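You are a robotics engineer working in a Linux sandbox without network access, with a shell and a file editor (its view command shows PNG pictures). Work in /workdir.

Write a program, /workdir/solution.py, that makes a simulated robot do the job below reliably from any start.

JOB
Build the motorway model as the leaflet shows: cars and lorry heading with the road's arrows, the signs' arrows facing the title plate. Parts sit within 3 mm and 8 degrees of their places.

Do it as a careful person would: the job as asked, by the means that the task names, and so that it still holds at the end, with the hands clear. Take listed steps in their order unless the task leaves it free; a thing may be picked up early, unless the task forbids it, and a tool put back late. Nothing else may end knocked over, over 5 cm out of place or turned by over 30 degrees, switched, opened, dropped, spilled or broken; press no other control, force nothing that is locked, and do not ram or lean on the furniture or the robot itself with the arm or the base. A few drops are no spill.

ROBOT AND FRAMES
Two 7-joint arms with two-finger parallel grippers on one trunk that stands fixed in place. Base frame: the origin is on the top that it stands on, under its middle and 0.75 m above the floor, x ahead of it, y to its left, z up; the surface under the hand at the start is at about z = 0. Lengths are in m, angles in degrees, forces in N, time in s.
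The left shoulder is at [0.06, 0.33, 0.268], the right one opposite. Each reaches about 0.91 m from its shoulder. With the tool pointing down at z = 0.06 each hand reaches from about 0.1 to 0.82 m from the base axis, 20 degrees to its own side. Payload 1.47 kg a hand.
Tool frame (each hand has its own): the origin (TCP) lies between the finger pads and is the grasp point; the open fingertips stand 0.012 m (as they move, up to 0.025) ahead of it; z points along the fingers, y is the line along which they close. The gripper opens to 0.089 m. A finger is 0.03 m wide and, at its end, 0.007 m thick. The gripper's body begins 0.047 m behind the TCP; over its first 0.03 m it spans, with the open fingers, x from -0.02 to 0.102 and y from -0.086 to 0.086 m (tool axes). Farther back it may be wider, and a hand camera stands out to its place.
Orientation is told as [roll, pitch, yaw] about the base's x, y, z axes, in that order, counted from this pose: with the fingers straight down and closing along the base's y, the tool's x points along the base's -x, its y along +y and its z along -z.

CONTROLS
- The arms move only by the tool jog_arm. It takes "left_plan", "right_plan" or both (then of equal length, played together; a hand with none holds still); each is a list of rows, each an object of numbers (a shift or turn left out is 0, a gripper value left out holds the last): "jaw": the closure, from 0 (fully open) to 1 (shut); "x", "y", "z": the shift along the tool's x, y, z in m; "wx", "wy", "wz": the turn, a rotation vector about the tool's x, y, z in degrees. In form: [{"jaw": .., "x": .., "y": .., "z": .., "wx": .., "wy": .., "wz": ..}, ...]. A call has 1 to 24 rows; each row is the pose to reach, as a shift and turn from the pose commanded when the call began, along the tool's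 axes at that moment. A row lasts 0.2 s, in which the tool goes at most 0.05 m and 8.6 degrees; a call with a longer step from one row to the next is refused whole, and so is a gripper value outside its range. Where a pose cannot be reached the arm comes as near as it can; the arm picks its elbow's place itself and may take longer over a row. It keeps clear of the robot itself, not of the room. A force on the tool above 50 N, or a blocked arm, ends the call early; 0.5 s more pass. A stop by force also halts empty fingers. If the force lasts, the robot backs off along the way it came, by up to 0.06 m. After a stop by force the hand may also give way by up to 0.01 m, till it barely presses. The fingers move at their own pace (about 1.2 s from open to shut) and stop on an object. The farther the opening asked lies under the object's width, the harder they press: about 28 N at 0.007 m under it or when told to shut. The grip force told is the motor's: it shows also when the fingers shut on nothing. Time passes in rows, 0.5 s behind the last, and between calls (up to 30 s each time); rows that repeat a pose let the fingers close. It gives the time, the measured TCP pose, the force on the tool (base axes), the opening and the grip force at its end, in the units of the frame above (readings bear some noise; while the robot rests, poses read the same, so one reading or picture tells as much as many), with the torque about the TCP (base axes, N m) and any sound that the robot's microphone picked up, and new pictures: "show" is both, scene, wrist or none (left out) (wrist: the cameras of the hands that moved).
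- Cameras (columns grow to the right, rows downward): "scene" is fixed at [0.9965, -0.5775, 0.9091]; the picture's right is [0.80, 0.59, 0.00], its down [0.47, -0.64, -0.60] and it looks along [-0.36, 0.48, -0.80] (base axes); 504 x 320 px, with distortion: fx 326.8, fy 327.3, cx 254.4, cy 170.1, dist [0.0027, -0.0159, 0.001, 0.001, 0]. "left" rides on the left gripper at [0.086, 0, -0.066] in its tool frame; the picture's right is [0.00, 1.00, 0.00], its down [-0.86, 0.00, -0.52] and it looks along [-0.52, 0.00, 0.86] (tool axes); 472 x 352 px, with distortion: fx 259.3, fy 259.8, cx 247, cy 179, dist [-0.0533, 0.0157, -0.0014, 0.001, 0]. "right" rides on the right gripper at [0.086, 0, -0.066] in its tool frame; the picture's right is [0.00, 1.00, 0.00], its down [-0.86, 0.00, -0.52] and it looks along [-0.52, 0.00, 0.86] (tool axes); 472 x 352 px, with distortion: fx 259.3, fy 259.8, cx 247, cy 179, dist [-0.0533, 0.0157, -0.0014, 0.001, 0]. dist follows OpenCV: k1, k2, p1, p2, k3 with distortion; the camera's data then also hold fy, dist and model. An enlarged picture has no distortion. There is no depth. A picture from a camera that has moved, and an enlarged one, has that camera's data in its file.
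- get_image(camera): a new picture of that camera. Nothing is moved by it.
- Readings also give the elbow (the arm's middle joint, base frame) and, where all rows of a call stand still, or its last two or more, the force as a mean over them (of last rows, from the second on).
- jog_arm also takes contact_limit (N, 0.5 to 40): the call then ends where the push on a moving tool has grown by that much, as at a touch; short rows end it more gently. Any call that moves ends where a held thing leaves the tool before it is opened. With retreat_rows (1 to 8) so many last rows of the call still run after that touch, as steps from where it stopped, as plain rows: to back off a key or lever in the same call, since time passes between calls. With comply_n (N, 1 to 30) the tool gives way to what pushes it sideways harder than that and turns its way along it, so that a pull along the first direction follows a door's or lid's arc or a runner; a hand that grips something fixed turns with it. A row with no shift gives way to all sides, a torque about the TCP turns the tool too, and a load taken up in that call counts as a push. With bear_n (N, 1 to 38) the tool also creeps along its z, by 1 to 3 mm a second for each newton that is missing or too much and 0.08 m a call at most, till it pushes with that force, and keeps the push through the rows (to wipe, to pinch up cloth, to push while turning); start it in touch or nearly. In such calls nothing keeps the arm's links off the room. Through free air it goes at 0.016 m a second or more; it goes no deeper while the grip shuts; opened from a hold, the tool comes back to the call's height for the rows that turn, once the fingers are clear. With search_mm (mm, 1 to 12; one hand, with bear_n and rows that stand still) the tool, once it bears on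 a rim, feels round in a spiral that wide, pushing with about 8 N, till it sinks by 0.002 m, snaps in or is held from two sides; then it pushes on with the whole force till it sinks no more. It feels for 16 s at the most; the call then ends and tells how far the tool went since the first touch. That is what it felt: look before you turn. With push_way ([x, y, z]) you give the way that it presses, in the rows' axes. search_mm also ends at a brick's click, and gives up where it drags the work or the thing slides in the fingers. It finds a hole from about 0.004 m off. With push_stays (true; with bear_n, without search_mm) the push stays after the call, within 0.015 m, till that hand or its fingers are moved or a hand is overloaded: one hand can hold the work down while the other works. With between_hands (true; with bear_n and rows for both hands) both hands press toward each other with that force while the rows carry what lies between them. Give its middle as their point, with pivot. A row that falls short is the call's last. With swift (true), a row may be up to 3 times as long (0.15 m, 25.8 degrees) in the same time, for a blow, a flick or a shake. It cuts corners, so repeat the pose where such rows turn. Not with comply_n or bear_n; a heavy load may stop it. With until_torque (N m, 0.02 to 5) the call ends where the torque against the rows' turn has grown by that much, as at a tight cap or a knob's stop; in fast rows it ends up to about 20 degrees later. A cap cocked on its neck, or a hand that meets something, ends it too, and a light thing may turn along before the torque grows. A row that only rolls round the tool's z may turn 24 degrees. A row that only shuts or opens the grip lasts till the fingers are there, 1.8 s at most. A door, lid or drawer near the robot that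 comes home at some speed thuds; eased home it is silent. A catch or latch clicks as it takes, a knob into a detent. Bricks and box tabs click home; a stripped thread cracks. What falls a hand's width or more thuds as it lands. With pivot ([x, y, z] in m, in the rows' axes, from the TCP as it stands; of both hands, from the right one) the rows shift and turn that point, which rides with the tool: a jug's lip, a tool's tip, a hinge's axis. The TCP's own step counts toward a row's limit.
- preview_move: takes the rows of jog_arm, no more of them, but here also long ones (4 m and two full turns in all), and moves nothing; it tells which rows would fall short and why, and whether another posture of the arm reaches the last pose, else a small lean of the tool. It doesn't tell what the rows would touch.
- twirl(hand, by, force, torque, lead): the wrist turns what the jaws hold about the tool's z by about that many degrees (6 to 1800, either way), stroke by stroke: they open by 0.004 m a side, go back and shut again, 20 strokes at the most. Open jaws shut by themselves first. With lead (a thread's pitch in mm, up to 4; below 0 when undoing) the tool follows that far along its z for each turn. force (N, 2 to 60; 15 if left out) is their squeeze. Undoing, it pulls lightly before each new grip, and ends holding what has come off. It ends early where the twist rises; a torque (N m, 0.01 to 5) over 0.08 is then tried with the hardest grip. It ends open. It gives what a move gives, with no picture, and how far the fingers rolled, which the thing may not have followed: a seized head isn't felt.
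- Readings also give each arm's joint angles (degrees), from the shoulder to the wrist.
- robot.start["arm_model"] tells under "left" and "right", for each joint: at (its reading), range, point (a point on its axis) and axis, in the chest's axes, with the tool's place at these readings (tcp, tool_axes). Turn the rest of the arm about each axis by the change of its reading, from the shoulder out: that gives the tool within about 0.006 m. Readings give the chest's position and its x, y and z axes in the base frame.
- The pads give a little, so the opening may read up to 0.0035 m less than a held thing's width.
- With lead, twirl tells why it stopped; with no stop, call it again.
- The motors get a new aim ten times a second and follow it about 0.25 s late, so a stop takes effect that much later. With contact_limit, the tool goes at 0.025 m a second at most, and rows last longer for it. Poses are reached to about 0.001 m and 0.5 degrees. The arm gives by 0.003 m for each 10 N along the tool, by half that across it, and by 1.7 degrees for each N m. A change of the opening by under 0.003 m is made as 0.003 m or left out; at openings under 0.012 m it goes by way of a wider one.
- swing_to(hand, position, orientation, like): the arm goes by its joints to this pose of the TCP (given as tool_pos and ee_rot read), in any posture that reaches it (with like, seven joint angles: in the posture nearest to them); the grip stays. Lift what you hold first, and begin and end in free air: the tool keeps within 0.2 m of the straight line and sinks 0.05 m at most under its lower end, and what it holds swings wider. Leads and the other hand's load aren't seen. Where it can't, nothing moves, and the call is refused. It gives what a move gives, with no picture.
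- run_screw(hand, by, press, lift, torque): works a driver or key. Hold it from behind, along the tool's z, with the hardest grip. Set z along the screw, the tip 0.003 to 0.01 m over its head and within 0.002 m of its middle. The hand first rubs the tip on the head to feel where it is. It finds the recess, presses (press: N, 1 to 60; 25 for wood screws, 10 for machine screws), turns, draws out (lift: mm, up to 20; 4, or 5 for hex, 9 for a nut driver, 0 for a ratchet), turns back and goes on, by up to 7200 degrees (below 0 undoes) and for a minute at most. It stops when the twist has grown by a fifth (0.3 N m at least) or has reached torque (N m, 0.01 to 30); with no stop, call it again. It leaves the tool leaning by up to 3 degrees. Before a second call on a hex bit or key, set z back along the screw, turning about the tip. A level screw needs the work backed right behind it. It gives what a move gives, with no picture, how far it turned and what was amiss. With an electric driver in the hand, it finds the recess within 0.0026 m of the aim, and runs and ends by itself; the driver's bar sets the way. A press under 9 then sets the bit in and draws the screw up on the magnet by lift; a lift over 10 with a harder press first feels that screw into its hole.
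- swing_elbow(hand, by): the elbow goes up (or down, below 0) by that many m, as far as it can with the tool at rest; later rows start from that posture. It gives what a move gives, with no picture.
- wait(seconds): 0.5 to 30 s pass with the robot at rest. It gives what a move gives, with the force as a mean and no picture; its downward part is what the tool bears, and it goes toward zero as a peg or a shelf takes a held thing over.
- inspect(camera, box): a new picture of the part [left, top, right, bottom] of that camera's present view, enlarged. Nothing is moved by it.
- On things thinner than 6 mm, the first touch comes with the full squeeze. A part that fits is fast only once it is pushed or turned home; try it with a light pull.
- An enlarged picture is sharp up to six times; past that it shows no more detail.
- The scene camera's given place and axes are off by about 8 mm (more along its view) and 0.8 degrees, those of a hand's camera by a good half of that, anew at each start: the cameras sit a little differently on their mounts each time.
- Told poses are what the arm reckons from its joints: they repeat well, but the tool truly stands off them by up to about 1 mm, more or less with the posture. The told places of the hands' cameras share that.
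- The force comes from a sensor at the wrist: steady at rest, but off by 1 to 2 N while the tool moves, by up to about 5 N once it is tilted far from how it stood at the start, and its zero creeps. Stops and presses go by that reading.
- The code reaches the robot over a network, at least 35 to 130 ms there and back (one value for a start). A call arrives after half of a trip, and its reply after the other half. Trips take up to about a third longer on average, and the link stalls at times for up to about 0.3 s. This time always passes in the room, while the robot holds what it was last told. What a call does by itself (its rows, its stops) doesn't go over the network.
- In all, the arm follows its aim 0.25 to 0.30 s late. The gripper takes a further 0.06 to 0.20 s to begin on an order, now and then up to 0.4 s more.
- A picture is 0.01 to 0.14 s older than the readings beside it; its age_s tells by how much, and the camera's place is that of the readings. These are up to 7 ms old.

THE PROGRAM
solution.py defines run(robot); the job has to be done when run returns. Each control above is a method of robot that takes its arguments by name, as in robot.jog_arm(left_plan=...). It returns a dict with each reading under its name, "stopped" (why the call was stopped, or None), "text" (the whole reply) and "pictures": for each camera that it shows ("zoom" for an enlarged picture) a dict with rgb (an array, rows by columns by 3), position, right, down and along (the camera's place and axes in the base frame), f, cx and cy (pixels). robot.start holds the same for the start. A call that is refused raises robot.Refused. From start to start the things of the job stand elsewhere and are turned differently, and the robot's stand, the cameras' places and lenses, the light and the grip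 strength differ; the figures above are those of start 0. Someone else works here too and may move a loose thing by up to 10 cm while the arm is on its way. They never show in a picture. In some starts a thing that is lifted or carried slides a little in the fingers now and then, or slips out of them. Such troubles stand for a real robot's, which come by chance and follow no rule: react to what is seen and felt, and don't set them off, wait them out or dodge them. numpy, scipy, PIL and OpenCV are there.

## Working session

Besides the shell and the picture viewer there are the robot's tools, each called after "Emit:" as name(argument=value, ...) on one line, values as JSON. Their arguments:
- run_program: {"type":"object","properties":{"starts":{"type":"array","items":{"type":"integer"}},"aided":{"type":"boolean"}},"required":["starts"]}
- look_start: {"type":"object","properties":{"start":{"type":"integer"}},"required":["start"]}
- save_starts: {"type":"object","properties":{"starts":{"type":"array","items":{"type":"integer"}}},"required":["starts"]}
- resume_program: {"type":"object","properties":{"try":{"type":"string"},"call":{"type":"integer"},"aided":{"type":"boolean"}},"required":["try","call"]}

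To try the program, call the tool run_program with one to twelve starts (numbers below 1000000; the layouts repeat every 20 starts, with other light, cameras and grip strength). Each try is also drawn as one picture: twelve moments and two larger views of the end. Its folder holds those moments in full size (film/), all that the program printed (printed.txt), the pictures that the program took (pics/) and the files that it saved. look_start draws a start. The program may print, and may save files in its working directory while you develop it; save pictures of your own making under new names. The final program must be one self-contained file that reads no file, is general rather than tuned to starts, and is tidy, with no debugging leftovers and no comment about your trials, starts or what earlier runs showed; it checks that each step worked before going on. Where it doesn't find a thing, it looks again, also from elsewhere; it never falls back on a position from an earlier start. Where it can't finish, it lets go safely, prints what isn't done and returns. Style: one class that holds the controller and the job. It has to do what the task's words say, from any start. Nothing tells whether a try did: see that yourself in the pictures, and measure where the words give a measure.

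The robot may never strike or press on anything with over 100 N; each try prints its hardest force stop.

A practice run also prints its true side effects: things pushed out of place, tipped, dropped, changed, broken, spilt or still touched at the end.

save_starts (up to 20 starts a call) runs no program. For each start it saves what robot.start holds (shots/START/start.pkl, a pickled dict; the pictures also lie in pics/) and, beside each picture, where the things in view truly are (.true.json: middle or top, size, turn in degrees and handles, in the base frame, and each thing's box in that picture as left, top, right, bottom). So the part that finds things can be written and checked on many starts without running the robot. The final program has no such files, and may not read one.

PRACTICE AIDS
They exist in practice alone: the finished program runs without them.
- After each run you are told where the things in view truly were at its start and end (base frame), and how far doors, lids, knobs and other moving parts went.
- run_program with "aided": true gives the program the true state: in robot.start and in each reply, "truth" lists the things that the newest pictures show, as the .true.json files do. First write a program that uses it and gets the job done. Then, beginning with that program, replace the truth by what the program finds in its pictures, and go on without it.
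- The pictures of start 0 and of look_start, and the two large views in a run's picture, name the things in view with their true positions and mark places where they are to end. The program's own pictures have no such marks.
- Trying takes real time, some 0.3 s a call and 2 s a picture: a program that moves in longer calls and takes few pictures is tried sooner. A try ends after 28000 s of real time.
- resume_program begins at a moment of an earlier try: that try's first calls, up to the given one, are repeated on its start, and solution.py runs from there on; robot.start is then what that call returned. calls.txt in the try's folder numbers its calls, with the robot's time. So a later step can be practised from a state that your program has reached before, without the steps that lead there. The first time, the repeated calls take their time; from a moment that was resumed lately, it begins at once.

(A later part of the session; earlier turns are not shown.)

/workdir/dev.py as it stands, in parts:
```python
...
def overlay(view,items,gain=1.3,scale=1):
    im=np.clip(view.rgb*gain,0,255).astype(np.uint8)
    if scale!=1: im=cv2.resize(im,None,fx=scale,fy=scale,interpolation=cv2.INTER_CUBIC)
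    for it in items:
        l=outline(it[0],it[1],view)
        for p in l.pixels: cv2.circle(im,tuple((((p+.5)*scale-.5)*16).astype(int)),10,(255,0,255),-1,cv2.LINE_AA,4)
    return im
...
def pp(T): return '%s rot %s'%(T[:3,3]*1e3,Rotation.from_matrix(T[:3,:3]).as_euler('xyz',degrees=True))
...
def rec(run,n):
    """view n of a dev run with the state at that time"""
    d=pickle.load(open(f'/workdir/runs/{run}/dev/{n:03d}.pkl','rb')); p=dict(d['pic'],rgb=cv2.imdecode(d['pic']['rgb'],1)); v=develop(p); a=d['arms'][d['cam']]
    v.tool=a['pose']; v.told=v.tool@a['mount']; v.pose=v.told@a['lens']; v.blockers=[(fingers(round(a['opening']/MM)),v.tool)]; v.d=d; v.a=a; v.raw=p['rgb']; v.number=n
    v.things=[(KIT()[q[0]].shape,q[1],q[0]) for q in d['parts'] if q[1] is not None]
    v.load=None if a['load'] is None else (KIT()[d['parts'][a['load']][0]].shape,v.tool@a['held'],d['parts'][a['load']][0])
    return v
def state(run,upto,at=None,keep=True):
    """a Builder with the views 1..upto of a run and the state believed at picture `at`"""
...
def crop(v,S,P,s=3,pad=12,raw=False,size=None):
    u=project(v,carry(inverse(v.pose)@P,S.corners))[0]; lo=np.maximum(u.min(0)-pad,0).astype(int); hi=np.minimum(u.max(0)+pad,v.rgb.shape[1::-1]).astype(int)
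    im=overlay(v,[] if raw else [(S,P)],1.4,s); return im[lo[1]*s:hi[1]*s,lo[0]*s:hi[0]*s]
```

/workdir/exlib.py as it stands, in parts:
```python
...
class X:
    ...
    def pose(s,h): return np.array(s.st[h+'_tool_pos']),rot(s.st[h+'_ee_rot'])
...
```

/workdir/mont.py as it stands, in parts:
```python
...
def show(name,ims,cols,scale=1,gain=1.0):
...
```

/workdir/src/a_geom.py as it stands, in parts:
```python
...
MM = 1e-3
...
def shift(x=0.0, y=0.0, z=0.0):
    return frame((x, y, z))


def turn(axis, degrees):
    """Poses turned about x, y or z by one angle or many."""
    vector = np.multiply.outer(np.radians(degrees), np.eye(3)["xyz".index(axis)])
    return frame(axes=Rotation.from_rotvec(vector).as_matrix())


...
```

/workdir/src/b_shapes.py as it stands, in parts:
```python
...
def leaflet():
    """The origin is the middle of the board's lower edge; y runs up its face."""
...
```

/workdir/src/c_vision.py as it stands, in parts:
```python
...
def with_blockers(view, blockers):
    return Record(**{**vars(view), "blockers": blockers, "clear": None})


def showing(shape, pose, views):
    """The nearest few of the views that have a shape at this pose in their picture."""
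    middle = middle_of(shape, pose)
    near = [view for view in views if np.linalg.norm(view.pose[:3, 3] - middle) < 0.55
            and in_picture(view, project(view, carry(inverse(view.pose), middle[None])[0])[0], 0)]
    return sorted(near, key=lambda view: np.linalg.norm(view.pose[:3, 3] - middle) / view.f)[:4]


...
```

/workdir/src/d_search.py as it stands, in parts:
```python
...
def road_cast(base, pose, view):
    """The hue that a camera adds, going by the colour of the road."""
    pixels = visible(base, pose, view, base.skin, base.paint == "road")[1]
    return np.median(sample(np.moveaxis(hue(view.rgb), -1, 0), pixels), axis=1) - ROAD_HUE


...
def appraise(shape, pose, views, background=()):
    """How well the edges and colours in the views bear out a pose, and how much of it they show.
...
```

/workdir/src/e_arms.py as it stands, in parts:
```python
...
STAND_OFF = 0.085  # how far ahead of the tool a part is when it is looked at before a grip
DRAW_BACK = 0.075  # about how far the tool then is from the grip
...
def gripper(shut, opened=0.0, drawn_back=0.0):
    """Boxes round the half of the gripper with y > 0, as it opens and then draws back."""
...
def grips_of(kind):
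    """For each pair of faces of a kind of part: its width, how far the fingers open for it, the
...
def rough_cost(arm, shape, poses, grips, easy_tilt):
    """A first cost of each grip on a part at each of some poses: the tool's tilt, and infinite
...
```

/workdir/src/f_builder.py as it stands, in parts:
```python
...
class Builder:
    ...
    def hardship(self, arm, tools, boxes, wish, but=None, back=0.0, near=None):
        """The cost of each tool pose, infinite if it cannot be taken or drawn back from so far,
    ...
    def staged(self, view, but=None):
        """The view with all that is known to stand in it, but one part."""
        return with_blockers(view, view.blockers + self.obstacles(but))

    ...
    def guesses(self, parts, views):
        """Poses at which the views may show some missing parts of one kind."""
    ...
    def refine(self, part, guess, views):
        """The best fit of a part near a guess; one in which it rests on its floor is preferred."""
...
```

```bash
cd /workdir && cat src/c_vision.py; grep -n "find 2[0-9] views" runs/013*/printed.txt; grep -h -B3 -A3 "Setback" runs/013_start5[56]/printed.txt | cut -c1-200
```

```text
# ---------------------------------------------------------------- pictures

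DARK = 25.0  # added to the brightness that contrasts are measured against


def project(view, points):
    """Pixels and depths of points given in the camera's axes."""
    depth = np.maximum(points[..., 2], 1e-3)
    return points[..., :2] / depth[..., None] * view.f + view.centre, depth


def in_picture(view, pixels, border=2):
    rows, columns = view.image.shape[:2]
    return ((pixels[..., 0] > border) & (pixels[..., 0] < columns - 1 - border)
            & (pixels[..., 1] > border) & (pixels[..., 1] < rows - 1 - border))


def hidden(planes, points, eye, margin):
    """Whether a solid, swollen by the margin, stands between the points and the eye."""
    near = points @ planes[:, :3].T + planes[:, 3] - margin
    far = planes[:, :3] @ eye + planes[:, 3] - margin
    crossing = near / np.where(np.abs(near - far) < 1e-12, 1e-12, near - far)
    enters = np.where(near > 0, np.where(far > 0, 2, crossing), 0).max(1)
    return enters < np.where((near <= 0) & (far > 0), crossing, 1).min(1)


def unblocked(points, eye, blockers):
    """Which points no blocker, a shape with its pose in the points' axes, hides."""
    clear = np.ones(len(points), bool)
    for shape, pose in blockers:
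        back = inverse(pose)
        spots, source = carry(back, points), carry(back, eye[None])[0]
        miss = np.linalg.norm(np.cross(shape.middle - source, unit(spots - source)), axis=1)
        near = np.flatnonzero(miss < np.linalg.norm(shape.size) / 2 + 2 * MM)
        for planes in shape.planes if len(near) else ():
            clear[near[hidden(planes, spots[near], source, 0.8 * MM)]] = False
    return clear


def facing_edges(shape, eye, index=slice(None)):
    """For one eye or many: which edge samples show, where they lie and which way is across them."""
    sight = unit(eye[..., None, :] - shape.points[index])
    one, two = (shape.one[index] * sight).sum(-1), (shape.two[index] * sight).sum(-1)
    rim = (one > 0) != (two > 0)
    across = unit(np.cross(shape.along[index], sight))
    across *= np.where((across * shape.out[index]).sum(-1) < 0, -1, 1)[..., None]
    bulge = np.where(rim[..., None], across, shape.out[index])
    shown = rim | shape.sharp[index] & (np.minimum(one, two) > 0.15)
    return shown, shape.points[index] + shape.rounding[index, None] * bulge, across


def visible(shape, pose, view, points, shown, owner=-1):
    """Which of the shown points lie in the view, hidden by no solid but their owner."""
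    seen = inverse(view.pose) @ pose
    eye = inverse(seen)[:3, 3]
    pixels, depth = project(view, carry(seen, points))
    keep = shown & in_picture(view, pixels, 3) & (depth > 0.02)
    for k, planes in enumerate(shape.planes):
        rest = keep & (owner != k)
        keep[rest] = ~hidden(planes, points[rest], eye, -0.25 * MM)
    blockers = [(other, inverse(pose) @ place) for other, place in view.blockers]
    keep[keep] = unblocked(points[keep], eye, blockers)
    return keep, pixels[keep], depth[keep]


def outline(shape, pose, view):
    """The edge samples that the view shows, with pixels, normals and how a step moves them."""
    seen = inverse(view.pose) @ pose
    shown, points, across = facing_edges(shape, inverse(seen)[:3, 3])
    keep, pixels, depth = visible(shape, pose, view, points, shown, shape.owner)
    across, points = across[keep], points[keep]
    tilt = (across @ seen[:3, :3].T)[:, :2]
    gain = view.f / depth / np.linalg.norm(tilt, axis=1)
    return Record(index=np.flatnonzero(keep), pixels=pixels, normals=unit(tilt), gain=gain,
                  slope=np.c_[across, np.cross(points, across)] * gain[:, None])


def contrast(view, line, brighter, reach):
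    """How sharply the picture changes across each edge sample, pixel by pixel along its normal."""
    steps = np.arange(-reach - 3, reach + 4)
    along = line.normals[:, ::-1] * [-1, 1]
    profile = 0
    for aside in (-1.5, 0, 1.5):
        spots = (line.pixels + aside * along)[:, None] + steps[:, None] * line.normals[:, None]
        profile = profile + cv2.remap(view.image, spots.astype(np.float32), None, cv2.INTER_LINEAR,
                                      borderMode=cv2.BORDER_REPLICATE)
    light = profile[..., 0]
    change = (profile[:, 2:-4] - profile[:, 4:-2]) / 2
    ridge = (light[:, 2:-4] + light[:, 3:-3] + light[:, 4:-2]) / 6 - (light[:, :-6] + light[:, 6:]) / 4
    kind = brighter[:, None]
    strength = np.where(kind == 0, np.linalg.norm(change, axis=2),
                        np.sign(kind) * np.where(np.abs(kind) == RIDGE, ridge, change[..., 0]))
    return np.maximum(strength, 0) / (light.mean(1, keepdims=True) + 3 * DARK)


def match(view, line, brighter, spread):
    """Each sample's distance to the likeliest edge within about the spread (pixels), and that
    edge's worth from 0 to 1."""
    reach = int(2.5 * spread) + 2
    strength = contrast(view, line, brighter, reach)
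    before, here, after = strength[:, :-2], strength[:, 1:-1], strength[:, 2:]
    peak = (here >= before) & (here > after)
    place = np.arange(1 - reach, reach) + np.clip(
        0.5 * (after - before) / np.maximum(2 * here - before - after, 1e-6), -0.5, 0.5)
    worth = peak * here ** 2 / (here ** 2 + view.faint ** 2)
    rank = worth * (here + 1e-6) ** 0.3 * np.exp(-0.5 * (place / spread) ** 2)
    best = np.arange(len(rank)), rank.argmax(1)
    return place[best], worth[best]


def fit(shape, pose, views, guess, weights, spreads=(3, 2, 1, 0.5, 0.3)):
    """Moves a pose till the shape's edges lie on those in the views.

    The guess holds the pose with its weights; the spreads (mm) tell how far off the edges are
    sought in each round."""
    result = Record(pose=pose, weights=np.zeros((6, 6)), support=0.0, count=0)
    for spread in spreads:
        slopes, gaps, worths, scales = [], [], [], []
        for view in views:
            line = outline(shape, result.pose, view)
            if len(line.index):
                scale = max(spread * MM * np.median(line.gain), 0.9)
                gap, worth = match(view, line, shape.brighter[line.index], scale)
                slopes.append(line.slope), gaps.append(gap), worths.append(worth)
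                scales.append(np.full(len(gap), scale))
        if not slopes:
            break
        slope, gap, worth, scale = map(np.concatenate, (slopes, gaps, worths, scales))
        pull, step = offset(result.pose, guess), np.zeros(6)
        for narrowing in (1.0, 0.8, 0.6, 0.6):
            weight = worth / (1 + ((gap - slope @ step) / (narrowing * scale)) ** 2) ** 2 / scale ** 2
            result.weights = slope.T @ (slope * weight[:, None]) / 2
            step = np.linalg.solve(result.weights + weights, slope.T @ (weight * gap) / 2 + weights @ pull)
        result.pose, result.count = nudged(result.pose, step), len(gap)
        result.support = np.mean(worth * np.exp(-0.5 * ((gap - slope @ step) / scale) ** 2))
    return result


def with_blockers(view, blockers):
    return Record(**{**vars(view), "blockers": blockers, "clear": None})


def showing(shape, pose, views):
    """The nearest few of the views that have a shape at this pose in their picture."""
    middle = middle_of(shape, pose)
    near = [view for view in views if np.linalg.norm(view.pose[:3, 3] - middle) < 0.55
            and in_picture(view, project(view, carry(inverse(view.pose), middle[None])[0])[0], 0)]
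    return sorted(near, key=lambda view: np.linalg.norm(view.pose[:3, 3] - middle) / view.f)[:4]


def camera_pose(picture):
    axes = np.array([picture["right"], picture["down"], picture["along"]]).T
    return frame(picture["position"], Rotation.from_matrix(axes).as_matrix())


def develop(picture, cast=0.0):
    """A view without distortion, as brightness and two colour differences. The cast is the hue
    that the camera adds."""
    rgb, f, centre = picture["rgb"], picture["f"], np.array([picture["cx"], picture["cy"]])
    if "dist" in picture:
        lens = np.array([[f, 0, centre[0]], [0, picture["fy"], centre[1]], [0, 0, 1]])
        ideal = np.array([[f, 0, centre[0]], [0, f, centre[1]], [0, 0, 1]])
        rgb = cv2.undistort(rgb, lens, np.array(picture["dist"], float), None, ideal)
    smooth = cv2.GaussianBlur(rgb.astype(np.float32), (0, 0), 0.7)
    image = smooth @ np.float32([[0.3, 1, 0.5], [0.5, -1, 0.5], [0.2, 0, -1]])
    change = np.linalg.norm(image[:, 2:] - image[:, :-2], axis=2) / 2
    grain = np.median(change / (image[:, 1:-1, 0] + DARK))
    return Record(rgb=smooth, image=image, f=f, centre=centre, faint=max(2 * grain, 0.008), maps={},
                  cast=cast, pose=camera_pose(picture), blockers=[], clear=None)
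runs/013_start45/printed.txt:13: find 23 views 173s: hedge 438,191,99/0, hedge 409,329,58/0, hedge 347,294,169/0, white car 683,263,130/15, yellow car 587,198,-33/0, red car 674,323,-122/0, lorry 398,410,72/0, container 554,410,120/0, tree 664,378,0/0, tree 648,202,7/0, tree 521,349,6/0, post 524,-376,18/0, post 621,-166,10/0, beam 407,-289,92/0, blue sign 478,-321,-12/0, green sign 517,-263,-129/0, orange sign -, lamp 596,-314,151/0, lamp 596,-389,168/0
runs/013_start48/printed.txt:13: find 22 views 169s: hedge 382,-118,53/0, hedge 275,17,16/0, hedge 430,-69,85/0, white car 183,-748,-40/89, yellow car 619,30,12/0, red car 549,17,47/0, lorry 353,97,59/6, container 692,-19,127/8, tree 584,132,-2/0, tree 538,-88,6/0, tree 674,-83,0/0, post 470,-516,-1/0, post 511,-570,40/0, beam 354,-670,37/2, blue sign 428,-558,-156/0, green sign 493,-730,13/0, orange sign 653,-555,-157/0, lamp 597,-615,150/0, lamp 597,-690,168/0
runs/013_start55/printed.txt:13: find 22 views 166s: hedge 309,-52,90/0, hedge 423,-131,106/0, hedge 351,-4,43/9, white car 637,135,-13/0, yellow car 556,-132,-86/0, red car 464,133,-126/0, lorry 356,80,-43/0, container 689,-189,33/9, tree 680,79,-7/0, tree 586,52,1/0, tree 545,-54,0/0, post 515,-622,74/0, post 470,-783,143/95, beam 349,-663,79/4, blue sign 579,-727,-6/0, green sign 458,-565,-38/0, orange sign -, lamp 597,-613,151/0, lamp 597,-688,-10/0
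runs/013_start55/printed.txt:324: find 21 views 2s: orange sign -
runs/013_start55/printed.txt:325: find 27 views 2s: orange sign 582,-786,124/0
runs/013_start56/printed.txt:13: find 22 views 145s: hedge 424,252,160/0, hedge 345,257,0/0, hedge 383,179,147/0, white car 584,260,-14/0, yellow car 567,395,81/0, red car 545,451,33/10, lorry 422,459,171/4, container 665,175,3/1, tree 675,401,2/0, tree 645,333,-7/0, tree 534,189,1/0, post 515,-362,72/0, post 410,-180,0/0, beam 353,-331,100/9, blue sign 460,-291,-63/0, green sign 524,-433,-79/0, orange sign 469,-177,-154/0, lamp 594,-314,150/0, lamp 595,-389,168/0
 recheck p47 0.80 (0.2 1.3 -0.9 | 0.4 -1.4 0.0)
 find 1 views 1s: hedge 272,0,33/0
 recheck p48 0.00 (-54.9 56.6 11.2 | 5.8 9.4 -10.2)
Setback: the hedge does not lie as it did
-- call 184 real 910
  ways 0.71/up1/m0.00 0.71/up0/m0.00 0.71/up0/m0.00 0.71/up-1/m0.00 [48]
 recheck p49 0.81 (0.7 -0.1 0.0 | 0.0 -0.0 -0.1)
  ways 0.72/up1/m0.00 0.77/up0/m0.00 0.77/up0/m0.00 0.77/up-1/m-1.00 [49, 48]
 recheck p50 0.80 (-0.8 -0.1 0.0 | -0.0 0.0 0.1)
  ways 0.75/up1/m0.00 0.78/up0/m0.00 0.78/up0/m-1.00 0.78/up-1/m-1.00 [49, 50, 48]
Setback: no pose to go to
  ways 0.75/up1/m0.00 0.78/up0/m0.00 0.78/up0/m-1.00 0.78/up-1/m-1.00 [49, 50, 48]
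Setback: no pose to go to
  ways 0.75/up1/m0.00 0.78/up0/m0.00 0.78/up0/m-1.00 0.78/up-1/m-1.00 [49, 50, 48]
 ident hedge 2 looks (273.1 -0.7 0.2 | 0.0 -0.0 33.7)
t332 p51 plan hedge right cost 2.1 w16 tilt 14>15  0.7s
--
  #469 jog_arm {'contact_limit': 5} z 118.6 F [0.3, 0.6, 0.9] stop: stopped in row 10 (right hand): the force on the tool changed by as much as was asked; the commanded pose now lies on the row's line
 lowered 4.4 [0.1 0. ]
  #470 jog_arm {'bear_n': 9.0} z 118.8 F [-1.7, 0.7, 8.9] stop: None
Setback: the beam does not go onto its peg
-- call 471 real 1871
t788 p97 plan beam right cost 4.2 w15 tilt -1>0 STAGE (481.7 0.7 6.0 | 0.0 0.0 90.0) 0.0s
 load w15.2 firm 0.63 slid 0.63 (0.6 -0.1 -0.0 | -0.2 -0.1 -0.0)
--
  ways 0.64/up1/m0.00 0.64/up1/m0.00 [103, 102, 87]
 recheck p104 0.67 (-0.1 0.0 0.5 | -0.0 -0.3 -0.2)
  ways 0.65/up1/m0.00 0.64/up1/m-1.00 [103, 104, 102, 87]
Setback: no pose to go to
  ways 0.65/up1/m0.00 0.64/up1/m-1.00 [103, 104, 102, 87]
 ident blue sign 3 looks (579.8 -727.2 7.0 | 2.2 0.4 -7.6)
t845 p105 plan blue sign right cost 2.3 w3 tilt 14>15  0.4s
--
t880 p109 plan green sign right cost 0.6 w3 tilt 0>0  0.2s
 recheck p109 0.60 (0.1 0.2 -0.5 | -0.2 -0.1 0.0)
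 load w2.7 firm 0.45 slid 0.58 (4.3 0.0 1.8 | -0.2 -10.8 -0.0)
Setback: the green sign does not sit in the fingers as it should
-- call 543 real 2095
t897 p111 plan green sign right cost 4.2 w3 tilt -1>10 STAGE (482.7 -559.3 6.0 | 0.0 0.0 30.0) 0.0s
 load w2.7 firm 0.57 slid 0.63 (-0.2 0.1 -0.0 | 0.1 -0.1 -0.0)
--
t924 p115 plan green sign right cost 0.5 w3 tilt 0>0  0.0s
 recheck p115 0.65 (-0.4 -0.1 -1.8 | -0.1 0.3 -0.0)
 load w2.7 firm 0.47 slid 0.65 (-4.6 -0.1 2.0 | -0.1 11.2 -0.0)
Setback: the green sign does not sit in the fingers as it should
-- call 572 real 2194
t941 p117 plan green sign right cost 14.2 w3 tilt -1>11 STAGE (441.8 -39.3 6.0 | 0.0 0.0 150.0) 0.0s
 load w2.7 firm 0.67 slid 0.67 (0.1 -0.1 -0.0 | -0.1 0.0 -0.0)
--
t967 p121 plan green sign right cost 0.6 w3 tilt 0>0  0.1s
 recheck p121 0.73 (-0.3 -0.2 -0.4 | -0.1 0.1 0.1)
 load w2.7 firm 0.50 slid 0.65 (-3.9 -0.1 1.8 | -0.1 10.1 -0.0)
Setback: the green sign does not sit in the fingers as it should
-- call 601 real 2308
t986 p123 plan green sign right cost 24.2 w3 tilt -1>10 STAGE (441.8 -39.3 6.0 | 0.0 0.0 150.0) 0.0s
 load w2.7 firm 0.66 slid 0.67 (0.1 -0.1 -0.1 | -0.1 0.1 -0.0)
--
 recheck p54 0.69 (0.1 -0.6 -0.3 | -0.1 0.3 -0.2)
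  #257 jog_arm {} z 140.0 F [0.6, 0.2, -0.1] stop: stopped in row 5 (left hand): the held thing left the tool; the commanded pose is now the measured one
 load w0.0 firm 0.06 slid 0.05 (0.0 0.0 0.0 | 0.0 0.0 0.0)
Setback: the container has slipped out of the fingers
-- call 259 real 1146
 find 2 views 2s: container 657,162,9/0
  ways 0.62/up1/m0.00 0.54/up0/m0.00 0.54/up0/m0.00 0.64/up-1/m-1.00 [56, 57]
--
 base sup 0.89 (-0.3 0.1 0.5 | -0.0 -0.2 0.0)
  #309 jog_arm {'contact_limit': 5} z 87.2 F [0.7, 0.5, 0.4] stop: stopped in row 4 (left hand): the force on the tool changed by as much as was asked; the commanded pose now lies on the row's line, a
 lowered 12.7 [ 0.5 -0.6]
Setback: the tree does not go onto its peg
-- call 310 real 1308
t518 p66 plan tree left cost 4.5 w34 tilt -1>1 STAGE (401.3 199.8 6.0 | 0.0 0.0 -30.0) 0.0s
 load w32.4 firm 0.38 slid 0.44 (-0.1 -0.2 0.1 | -0.2 0.2 0.0)
--
  #455 jog_arm {'contact_limit': 5} z 152.0 F [0.6, 0.2, 0.4] stop: stopped in row 10 (left hand): the force on the tool changed by as much as was asked; the commanded pose now lies on the row's line,
 lowered 3.1 [0.4 0.1]
  #456 jog_arm {'bear_n': 9.0} z 151.9 F [-0.5, 1.4, 9.6] stop: None
Setback: the blue sign does not go onto its peg
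-- call 457 real 1807
t743 p90 plan blue sign left cost 4.7 w3 tilt -1>14 STAGE (401.3 199.8 6.0 | 0.0 0.0 120.0) 0.0s
 load w2.7 firm 0.72 slid 0.75 (-0.1 -0.1 -0.0 | -0.0 -0.6 0.1)
--
 load w2.7 firm 0.55 slid 0.66 (-0.0 0.0 -0.0 | -0.0 0.1 0.0)
 base sup 0.79 (-0.1 -0.1 0.9 | -0.0 -0.0 -0.0)
 load w2.7 firm 0.54 slid 0.67 (2.3 -0.2 0.4 | 0.0 -9.3 0.1)
Setback: the blue sign does not sit in the fingers as it should
-- call 492 real 1894
t789 p97 plan blue sign left cost 14.6 w3 tilt -1>8 STAGE (401.3 199.8 6.0 | 0.0 0.0 150.0) 0.0s
 load w2.7 firm 0.59 slid 0.72 (-6.3 0.1 2.2 | 0.1 11.8 0.1)
```

```bash
cd /workdir && cat > t2.py <<'EOF'
from dev import *
import dev
R='013_start48'
b=state(R,22,keep=False)
b.base.pose=rec(R,23).d['base']; b.mat.pose=rec(R,23).d['mat']
for v in b.views:
    if v.number<=8: v.cast=0
    v.cast=road_cast(b.base.shape,b.base.pose,b.staged(b.views[2 if v.arm.name=='right' else 6])) 
print([ (v.number,v.arm.name,v.cast) for v in b.views[:8]])
p=[p for p in b.parts if p.name=='white car'][0]
bare=[with_blockers(v,v.blockers+[(b.leaflet.shape,b.leaflet.pose)]) for v in b.views]
res=[]
for g in b.guesses([p],bare):
    f=b.refine(p,g,showing(p.shape,g,bare)); sv=showing(p.shape,g,bare)
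    own=appraise(p.shape,f.pose,sv,[(b.base.pegged,b.base.pose),(b.mat.shape,b.mat.pose)])
    a=appraise(p.shape,f.pose,sv)
    print(pp(f.pose),'score %.2f own %.2f edges %.2f col %.2f share %.2f'%(f.score,own.score,a.edges,a.colours,f.share),[v.number for v in sv]); res.append((f,sv))
res.sort(key=lambda r:-r[0].score)
ims=[]
for f,sv in res[:8]:
    for v in sv[:2]: ims.append(crop(v,p.shape,f.pose,4,20))
T=shift(.486,-.113,.006)@turn('z',7); sv=showing(p.shape,T,bare)
f=b.refine(p,T,sv); a=appraise(p.shape,f.pose,sv); print('true',pp(f.pose),f.score,a.edges,a.colours,[v.number for v in sv])
for v in sv: ims.append(crop(v,p.shape,f.pose,4,20))
show(ims,'a')
EOF
cat mont.py; python3 t2.py 2>/dev/null
```

```text
import sys,pickle,cv2,numpy as np
def load(s): return pickle.load(open(f'shots/{s}/start.pkl','rb'))
def show(name,ims,cols,scale=1,gain=1.0):
    h=max(i.shape[0] for i in ims); w=max(i.shape[1] for i in ims)
    rows=(len(ims)+cols-1)//cols
    M=np.zeros((rows*h,cols*w,3),np.uint8)
    for k,i in enumerate(ims):
        M[k//cols*h:k//cols*h+i.shape[0],k%cols*w:k%cols*w+i.shape[1]]=i
    M=np.clip(M*float(gain),0,255).astype(np.uint8)
    if scale!=1: M=cv2.resize(M,None,fx=scale,fy=scale,interpolation=cv2.INTER_CUBIC if scale>1 else cv2.INTER_AREA)
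    cv2.imwrite('v/'+name+'.png',M[...,::-1])
[(1, 'right', array([-0.058,  0.067])), (2, 'right', array([-0.058,  0.067])), (3, 'right', array([-0.058,  0.067])), (4, 'right', array([-0.058,  0.067])), (5, 'right', array([-0.058,  0.067])), (6, 'left', array([-0.084,  0.061])), (7, 'left', array([-0.084,  0.061])), (8, 'left', array([-0.084,  0.061]))]
[ 379.762 -650.528   23.673] rot [179.729  -0.099 127.407] score 0.55 own 0.56 edges 0.55 col 0.98 share 3.94 [14, 13, 17, 18]
[ 383.452 -647.729   23.98 ] rot [179.905  -0.079 -52.16 ] score 0.53 own 0.53 edges 0.53 col 0.99 share 3.96 [14, 13, 17, 18]
[ 672.269 -654.673   22.989] rot [-179.914   -0.132   -3.522] score 0.36 own 0.35 edges 0.37 col 0.94 share 3.86 [22, 18, 14, 13]
[ 672.34  -693.885   22.565] rot [ 179.859    0.261 -177.692] score 0.30 own 0.29 edges 0.30 col 0.95 share 3.84 [22, 18, 14, 13]
[ 380.449 -651.645    6.415] rot [ -0.097   0.735 -52.597] score 0.40 own 0.40 edges 0.41 col 0.95 share 3.98 [14, 13, 17, 18]
[ 387.189 -646.368    6.495] rot [ -0.217  -0.769 127.396] score 0.42 own 0.42 edges 0.43 col 0.95 share 4.00 [14, 13, 17, 18]
[ 672.194 -686.546   22.971] rot [179.883  -0.289  -2.73 ] score 0.36 own 0.36 edges 0.37 col 0.95 share 3.86 [22, 18, 14, 13]
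[ 672.251 -654.667   22.991] rot [-179.884   -0.152   -3.567] score 0.36 own 0.35 edges 0.37 col 0.94 share 3.86 [22, 18, 14, 13]
[ 402.922 -632.927   24.783] rot [-179.946   -0.306  -52.494] score 0.53 own 0.53 edges 0.54 col 0.99 share 3.94 [14, 13, 17, 18]
[ 176.225 -745.348    8.997] rot [-15.527  89.928 -40.034] score 0.57 own 0.57 edges 0.60 col 0.92 share 1.00 [17]
[ 347.71  -674.981   23.023] rot [-179.883    0.384  -52.981] score 0.45 own 0.46 edges 0.46 col 0.96 share 3.45 [14, 13, 17, 18]
[ 415.785 -623.317   24.521] rot [-179.967   -0.201  127.72 ] score 0.53 own 0.53 edges 0.53 col 0.98 share 3.93 [14, 13, 17, 18]
[ 192.658 -706.553    9.088] rot [-138.363  -89.895  -64.418] score 0.25 own 0.25 edges 0.27 col 0.91 share 2.00 [17, 21]
[ 672.383 -654.581   22.799] rot [ 179.942    0.235 -178.284] score 0.36 own 0.35 edges 0.37 col 0.95 share 3.84 [22, 18, 14, 13]
[ 348.363 -679.01     4.76 ] rot [ -7.568   5.942 129.156] score 0.35 own 0.35 edges 0.36 col 0.93 share 3.43 [14, 13, 17, 18]
[ 673.097 -686.79    23.008] rot [-179.961    0.159  175.8  ] score 0.32 own 0.32 edges 0.33 col 0.95 share 3.85 [22, 18, 14, 13]
true [ 485.742 -112.637    6.08 ] rot [ 0.05  -0.009  8.   ] 0.5080266272941126 0.6089718347685343 0.6959507989226511 [19, 16, 10, 7]
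```

```bash
cd /workdir && cat > t2.py <<'EOF'
from dev import *
R='013_start45'
v=rec(R,95); w=rec(R,92); S=[t for t in rec(R,96).things if t[2]=='orange sign'][0]
print(pp(S[1]),pp(v.d['mat']))
show('a',[overlay(v,[S[:2]]),overlay(w,[S[:2]]),overlay(rec(R,84),[S[:2]]),overlay(rec(R,81),[S[:2]])],2)
b=state(R,98)
for a in b.arms: a.opening=.02
p=[p for p in b.parts if p.name=='orange sign'][0]; a=b.arms[1]
for g in grips_of(p.kind):
    boxes=gripper(g.width,g.opened,STAND_OFF)
    rc=rough_cost(a,p.shape,p.pose[None],g,40)[0]; ok=np.flatnonzero(np.isfinite(rc))
    print('width',g.width,len(ok))
    if not len(ok): continue
    c,J=b.hardship(a,p.pose@g.poses[ok],boxes,0.008,p,DRAW_BACK)
    ang=np.degrees(np.arccos(-g.poses[ok,2,2])).round()
    for t in np.unique(ang):
        s=np.flatnonzero(ang==t); k=s[np.argsort((c+g.costs[ok])[s])[:3]]
        print(a.name,'angle from top',t,len(s),' | '.join('grip %.1f hard %.1f'%(g.costs[ok][j],c[j]) for j in k), 'min grip',g.costs[ok][s].min().round(1))
EOF
python3 t2.py 2>/dev/null
```

```text
[ 458.707 -461.624   10.322] rot [-100.636   -0.679 -178.05 ] [522.384   0.479   6.   ] rot [ 0.     0.    -0.005]
width 0.003 0
width 0.05 90
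right angle from top 30.0 6 grip 6.1 hard inf | grip 4.7 hard inf | grip 4.2 hard inf min grip 4.2
right angle from top 45.0 2 grip 5.8 hard 12.9 | grip 5.8 hard inf min grip 5.8
right angle from top 75.0 6 grip 4.2 hard 4.4 | grip 5.6 hard 4.3 | grip 5.5 hard 4.8 min grip 4.2
right angle from top 90.0 14 grip 3.5 hard 2.4 | grip 3.9 hard 2.3 | grip 4.2 hard 2.0 min grip 3.5
right angle from top 105.0 34 grip 2.8 hard 1.0 | grip 2.9 hard 1.1 | grip 3.8 hard 0.8 min grip 2.5
right angle from top 120.0 14 grip 3.8 hard 0.9 | grip 5.0 hard 0.7 | grip 4.0 hard 1.8 min grip 3.8
right angle from top 135.0 6 grip 6.1 hard 0.6 | grip 5.7 hard 1.3 | grip 6.7 hard 0.5 min grip 5.7
right angle from top 150.0 6 grip 6.4 hard 0.4 | grip 6.8 hard 0.4 | grip 6.2 hard 1.4 min grip 6.2
right angle from top 165.0 2 grip 6.1 hard inf | grip 6.1 hard inf min grip 6.1
```

View /workdir/v/a.png

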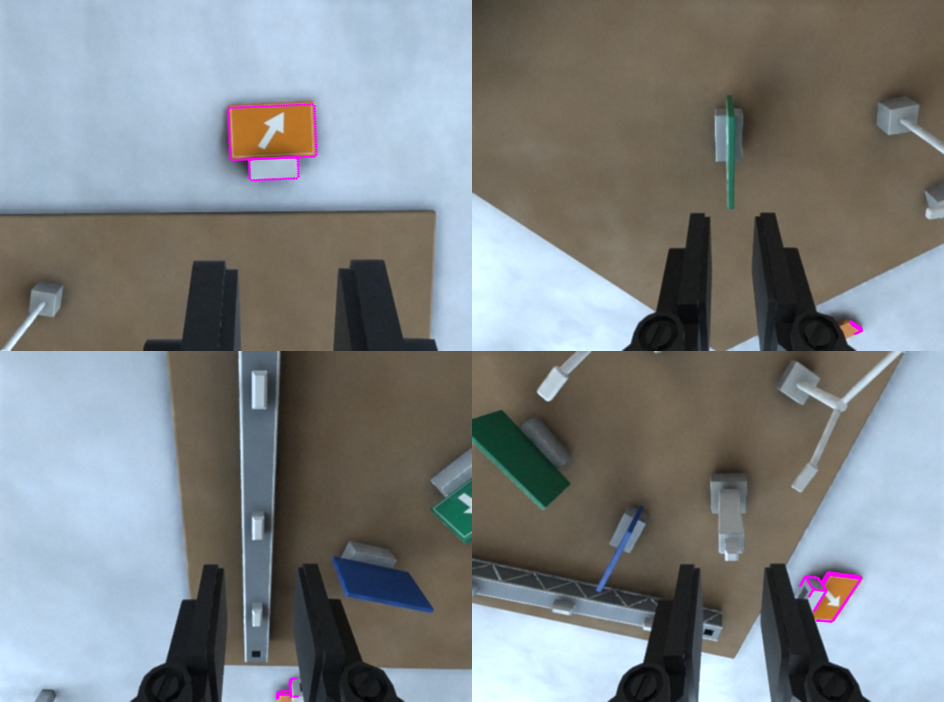

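```bash
cd /workdir && grep -B14 -A22 "beam does not go" runs/013_start55/printed.txt | cut -c1-170; echo; grep -B14 -A22 "tree does not go" runs/013_start56/printed.txt | cut -c1-170; echo;  grep -B16 -A42 "blue sign does not go" runs/013_start56/printed.txt | cut -c1-170
```

```text
t743 p93 plan beam right cost 2.1 w15 tilt 0>0  0.4s
 recheck p93 0.72 (2.1 -0.1 1.9 | -0.2 -0.2 0.5)
 load w15.6 firm 0.57 slid 0.58 (0.2 0.5 0.5 | -0.5 -0.0 0.1)
 base sup 0.86 (1.0 -0.3 0.1 | 0.0 0.1 0.1)
  #460 jog_arm {'contact_limit': 5} z 119.0 F [0.0, 0.6, 0.6] stop: stopped in row 11 (right hand): the force on the tool changed by as much as was asked; the commanded p
 lowered 4.6 [ 0.6 -0.8]
  #461 jog_arm {'bear_n': 9.0} z 119.0 F [-2.0, -0.2, 8.3] stop: None
 load w15.2 firm 0.58 slid 0.58 (0.5 -0.3 0.2 | -0.1 -0.3 0.0)
 base sup 0.81 (-0.2 -0.3 0.1 | -0.0 0.0 0.0)
 load w15.2 firm 0.58 slid 0.58 (0.1 -0.1 0.1 | -0.2 -0.2 -0.0)
 base sup 0.84 (-0.0 -0.0 0.2 | 0.0 0.1 0.0)
  #469 jog_arm {'contact_limit': 5} z 118.6 F [0.3, 0.6, 0.9] stop: stopped in row 10 (right hand): the force on the tool changed by as much as was asked; the commanded p
 lowered 4.4 [0.1 0. ]
  #470 jog_arm {'bear_n': 9.0} z 118.8 F [-1.7, 0.7, 8.9] stop: None
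Setback: the beam does not go onto its peg
-- call 471 real 1871
t788 p97 plan beam right cost 4.2 w15 tilt -1>0 STAGE (481.7 0.7 6.0 | 0.0 0.0 90.0) 0.0s
 load w15.2 firm 0.63 slid 0.63 (0.6 -0.1 -0.0 | -0.2 -0.1 -0.0)
  #478 jog_arm {'contact_limit': 5} z 38.7 F [0.4, 0.4, 0.9] stop: stopped in row 9 (right hand): the force on the tool changed by as much as was asked; the commanded pos
 lowered 4.8 [0.7 0.7]
 let go [0.7 0.7 4.8]
 recheck p98 0.70 (0.8 0.1 -4.6 | 0.1 -0.3 0.2)
-- call 482 real 1901
 ident beam 0 looks (481.6 1.8 6.0 | -0.1 -0.1 90.1)
t803 p99 plan beam right cost 0.6 w15 tilt 0>0  0.1s
 recheck p99 0.69 (-0.1 -0.3 -0.0 | -0.0 -0.0 -0.2)
 load w14.8 firm 0.62 slid 0.60 (-0.7 -0.4 0.3 | -0.3 1.4 -0.2)
 base sup 0.82 (0.1 0.1 0.1 | -0.0 0.0 0.0)
  #496 jog_arm {'contact_limit': 5} z 121.5 F [0.6, -0.1, 1.2] stop: stopped in row 10 (right hand): the force on the tool changed by as much as was asked; the commanded 
 lowered 6.8 [1.  0.5]
  #497 jog_arm {'bear_n': 9.0} z 114.9 F [-1.4, 2.1, 9.0] stop: None
 let go [1.3 0.3 0.2]
 base sup 0.88 (0.2 -0.1 0.3 | -0.0 0.0 0.0)
 sits beam True home 0.58 (-0.0 -0.0 0.1 | -0.0 -0.1 -0.4) other 0.58 (-0.4 -0.0 9.7 | 0.6 -0.7 0.2)
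-- call 501 real 1942
  ways 0.71/up1/m0.00 0.69/up1/m0.00 [87]
 recheck p102 0.72 (0.1 -0.2 0.1 | 1.0 -0.3 0.5)

-- call 290 real 1233
 ident tree 0 looks (676.6 403.5 5.7 | 0.7 -0.2 13.5)
 ident tree 0 looks (645.8 333.6 5.9 | 0.1 -0.0 -16.7)
 ident tree 0 looks (534.4 189.1 6.2 | -0.1 -0.1 2.4)
t490 p63 plan tree left cost 0.2 w34 tilt 0>0  0.9s
 recheck p63 0.62 (-0.2 -0.2 -0.2 | 0.1 0.1 1.5)
 load w32.7 firm 0.58 slid 0.59 (-0.5 -0.3 0.1 | -0.1 1.9 0.0)
 base sup 0.89 (0.6 0.6 0.4 | -0.0 -0.2 0.0)
  #304 jog_arm {'contact_limit': 5} z 87.3 F [0.4, 0.6, 0.6] stop: stopped in row 4 (left hand): the force on the tool changed by as much as was asked; the commanded pose
 lowered 12.6 [ 0.5 -0.7]
 load w32.4 firm 0.36 slid 0.43 (-0.5 -0.8 0.3 | 0.2 -0.6 0.0)
 base sup 0.89 (-0.3 0.1 0.5 | -0.0 -0.2 0.0)
  #309 jog_arm {'contact_limit': 5} z 87.2 F [0.7, 0.5, 0.4] stop: stopped in row 4 (left hand): the force on the tool changed by as much as was asked; the commanded pose
 lowered 12.7 [ 0.5 -0.6]
Setback: the tree does not go onto its peg
-- call 310 real 1308
t518 p66 plan tree left cost 4.5 w34 tilt -1>1 STAGE (401.3 199.8 6.0 | 0.0 0.0 -30.0) 0.0s
 load w32.4 firm 0.38 slid 0.44 (-0.1 -0.2 0.1 | -0.2 0.2 0.0)
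  #317 jog_arm {'contact_limit': 5} z 64.7 F [0.5, 0.6, 0.2] stop: stopped in row 7 (left hand): the force on the tool changed by as much as was asked; the commanded pose
 lowered 6.5 [ 0.5 -0.4]
 let go [ 0.5 -0.4  6.5]
 recheck p67 0.66 (-3.6 -0.9 -6.4 | 0.1 0.1 2.6)
-- call 321 real 1341
 ident tree 0 looks (398.0 200.3 6.0 | -0.0 0.1 -24.9)
t531 p68 plan tree left cost 0.3 w34 tilt 0>0  0.8s
 recheck p68 0.66 (-0.0 -0.2 -0.0 | 0.0 -0.0 4.2)
 load w32.7 firm 0.49 slid 0.55 (-0.6 -0.3 0.1 | 0.1 1.1 -0.0)
 base sup 0.92 (0.4 -0.1 0.3 | -0.0 -0.2 -0.0)
 lowered 0.1 [-0.  -0.2]
 let go [-0.  -0.2  0.1]
 base sup 0.93 (-0.0 0.1 0.5 | -0.0 -0.2 0.0)
 sits tree True home 0.61 (0.0 0.2 -0.1 | 0.0 0.2 0.2) other 0.63 (-0.3 0.5 0.0 | -1.9 0.2 -178.3)
-- call 339 real 1396
t557 p71 plan tree left cost 0.3 w34 tilt 0>0  0.6s
 recheck p71 0.65 (0.3 -1.1 0.1 | -0.0 0.0 3.6)
 load w32.4 firm 0.58 slid 0.61 (-0.6 0.6 -0.1 | 1.3 0.7 -0.0)
 base sup 0.88 (-0.4 -0.2 0.7 | -0.0 -0.1 0.1)

  ways 0.54/up1/m0.91 0.54/up1/m0.00 [83, 80, 77]
 ident blue sign 0 looks (460.1 -291.9 6.1 | -0.3 -0.0 -62.6)
t705 p86 plan blue sign left cost 1.1 w3 tilt 15>15  0.2s
 recheck p86 0.65 (0.7 -1.9 -0.1 | 0.3 0.0 0.2)
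 load w2.7 firm 0.58 slid 0.66 (1.1 0.1 -0.1 | -0.0 0.0 0.2)
 base sup 0.94 (-0.1 -0.7 0.6 | -0.0 -0.0 -0.1)
  #446 jog_arm {'contact_limit': 5} z 151.7 F [0.6, 0.1, 0.5] stop: stopped in row 10 (left hand): the force on the tool changed by as much as was asked; the commanded po
 lowered 2.9 [ 0.1 -0.7]
  #447 jog_arm {'bear_n': 9.0} z 151.7 F [-0.4, 1.6, 8.1] stop: None
 load w2.7 firm 0.54 slid 0.63 (0.3 0.1 -0.1 | 0.1 -0.2 0.1)
 base sup 0.94 (-0.2 0.2 0.6 | 0.0 -0.0 0.1)
 load w2.7 firm 0.64 slid 0.65 (0.2 0.0 -0.0 | 0.1 -0.3 0.1)
 base sup 0.94 (0.4 -0.1 0.5 | 0.0 -0.0 0.0)
  #455 jog_arm {'contact_limit': 5} z 152.0 F [0.6, 0.2, 0.4] stop: stopped in row 10 (left hand): the force on the tool changed by as much as was asked; the commanded po
 lowered 3.1 [0.4 0.1]
  #456 jog_arm {'bear_n': 9.0} z 151.9 F [-0.5, 1.4, 9.6] stop: None
Setback: the blue sign does not go onto its peg
-- call 457 real 1807
t743 p90 plan blue sign left cost 4.7 w3 tilt -1>14 STAGE (401.3 199.8 6.0 | 0.0 0.0 120.0) 0.0s
 load w2.7 firm 0.72 slid 0.75 (-0.1 -0.1 -0.0 | -0.0 -0.6 0.1)
  #464 jog_arm {'contact_limit': 5} z 54.1 F [0.6, -0.1, 0.6] stop: stopped in row 8 (left hand): the force on the tool changed by as much as was asked; the commanded pos
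 lowered 3.6 [0.2 0. ]
 let go [0.2 0.  3.6]
 recheck p91 0.66 (-1.3 -0.4 -3.6 | -0.1 0.2 0.1)
-- call 468 real 1832
  ways 0.66/up1/m0.00 0.67/up1/m0.00 [91]
 recheck p92 0.61 (0.8 1.3 0.0 | 0.2 -0.1 -0.1)
  ways 0.63/up1/m0.82 0.63/up1/m0.00 [91, 92]
 ident blue sign 1 looks (402.1 199.4 6.6 | -0.1 -0.0 120.1)
t761 p93 plan blue sign left cost 0.5 w3 tilt 0>0  0.1s
 recheck p93 0.70 (0.3 0.7 -0.5 | 0.1 0.0 0.0)
 load w2.7 firm 0.55 slid 0.67 (0.0 0.2 0.1 | -0.2 0.4 -0.1)
 base sup 0.81 (-0.3 0.7 0.6 | -0.0 -0.1 0.0)
  #485 jog_arm {'contact_limit': 5} z 154.5 F [0.5, 0.2, 0.1] stop: stopped in row 5 (left hand): the force on the tool changed by as much as was asked; the commanded pos
 lowered 10.6 [-0. -0.]
  #486 jog_arm {'bear_n': 9.0} z 154.3 F [-0.3, 1.0, 8.6] stop: None
 load w2.7 firm 0.55 slid 0.66 (-0.0 0.0 -0.0 | -0.0 0.1 0.0)
 base sup 0.79 (-0.1 -0.1 0.9 | -0.0 -0.0 -0.0)
 load w2.7 firm 0.54 slid 0.67 (2.3 -0.2 0.4 | 0.0 -9.3 0.1)
Setback: the blue sign does not sit in the fingers as it should
-- call 492 real 1894
t789 p97 plan blue sign left cost 14.6 w3 tilt -1>8 STAGE (401.3 199.8 6.0 | 0.0 0.0 150.0) 0.0s
 load w2.7 firm 0.59 slid 0.72 (-6.3 0.1 2.2 | 0.1 11.8 0.1)
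 load w2.7 firm 0.67 slid 0.65 (-0.1 -0.1 -0.0 | -0.1 0.2 0.0)
  #502 jog_arm {'contact_limit': 5} z 48.2 F [0.2, 0.0, 0.5] stop: stopped in row 9 (left hand): the force on the tool changed by as much as was asked; the commanded pose
 lowered 4.4 [0.4 0.3]
 let go [0.4 0.3 4.4]
 recheck p99 0.69 (3.3 -0.0 -4.4 | -0.2 -0.1 0.6)
-- call 506 real 1925
  ways 0.69/up1/m0.00 0.71/up1/m0.00 [99]
 recheck p100 0.54 (-0.1 -0.1 -0.0 | -0.0 -0.0 0.3)
  ways 0.60/up1/m0.86 0.61/up1/m0.00 [99, 100]
 ident blue sign 1 looks (398.8 201.6 6.0 | -0.0 -0.1 150.7)
t810 p101 plan blue sign left cost 0.5 w3 tilt 0>0  0.1s
 recheck p101 0.69 (0.1 0.0 0.0 | -0.0 0.1 0.1)
 load w2.7 firm 0.57 slid 0.65 (-0.2 0.3 -0.1 | -0.2 0.0 -0.1)
 base sup 0.80 (0.1 0.2 0.6 | -0.0 -0.0 0.0)
 lowered -1.1 [0.2 0.1]
 let go [ 0.2  0.1 -1.1]
```

```bash
cd /workdir && cat > t2.py <<'EOF'
from dev import *
ims=[]
for R,n,dz in (('013_start56',87,3.6),('013_start56',90,3.6),('013_start56',64,6.5),('013_start55',94,4.6)):
    v=rec(R,n); S,P,name=v.load
    for d in (None,0,dz):
        Q=shift(z=-(d or 0)*MM)@P
        im=overlay(v,[] if d is None else [(S,Q)],1.3,2)[150*2:,150*2:350*2]
        if name=='beam': im=overlay(v,[] if d is None else [(S,Q)],1.3,2)[30*2:232*2,150*2:350*2]
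        else: im=overlay(v,[] if d is None else [(S,Q)],1.3,2)[100*2:302*2,150*2:350*2]
        ims.append(im)
        if d is not None: print(name,d,appraise(S,Q,[v]))
show('a',ims[:6],3); show('b',ims[6:],3)
EOF
python3 t2.py 2>/dev/null
```

```text
blue sign 0 namespace(edges=np.float64(0.6083055754839364), colours=np.float64(0.8118685160364424), share=np.float64(0.3125), score=np.float64(0.5481061145917706))
blue sign 3.6 namespace(edges=np.float64(0.6312509321830642), colours=np.float64(0.8280052658584383), share=np.float64(0.32142857142857145), score=np.float64(0.5744054896461662))
blue sign 0 namespace(edges=np.float64(0.782477060953776), colours=np.float64(0.7722900316521928), share=np.float64(0.33035714285714285), score=np.float64(0.6876411045675099))
blue sign 3.6 namespace(edges=np.float64(0.4863814792117557), colours=np.float64(0.6618458333286094), share=np.float64(0.36607142857142855), score=np.float64(0.3956903407208343))
tree 0 namespace(edges=np.float64(0.6243296265602112), colours=np.float64(0.7053213805872959), share=np.float64(0.9380165289256198), score=np.float64(0.524333334209882))
tree 6.5 namespace(edges=np.float64(0.2011441116333008), colours=np.float64(0.6719871517794257), share=np.float64(0.9236947791164659), score=np.float64(0.16488752840561113))
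beam 0 namespace(edges=np.float64(0.5532201571636889), colours=np.float64(0.739068170050448), share=np.float64(0.5895691609977324), score=np.float64(0.4755982468125759))
beam 4.6 namespace(edges=np.float64(0.5125816225041597), colours=np.float64(0.7701886571055356), share=np.float64(0.6303854875283447), score=np.float64(0.44984364610839217))
```

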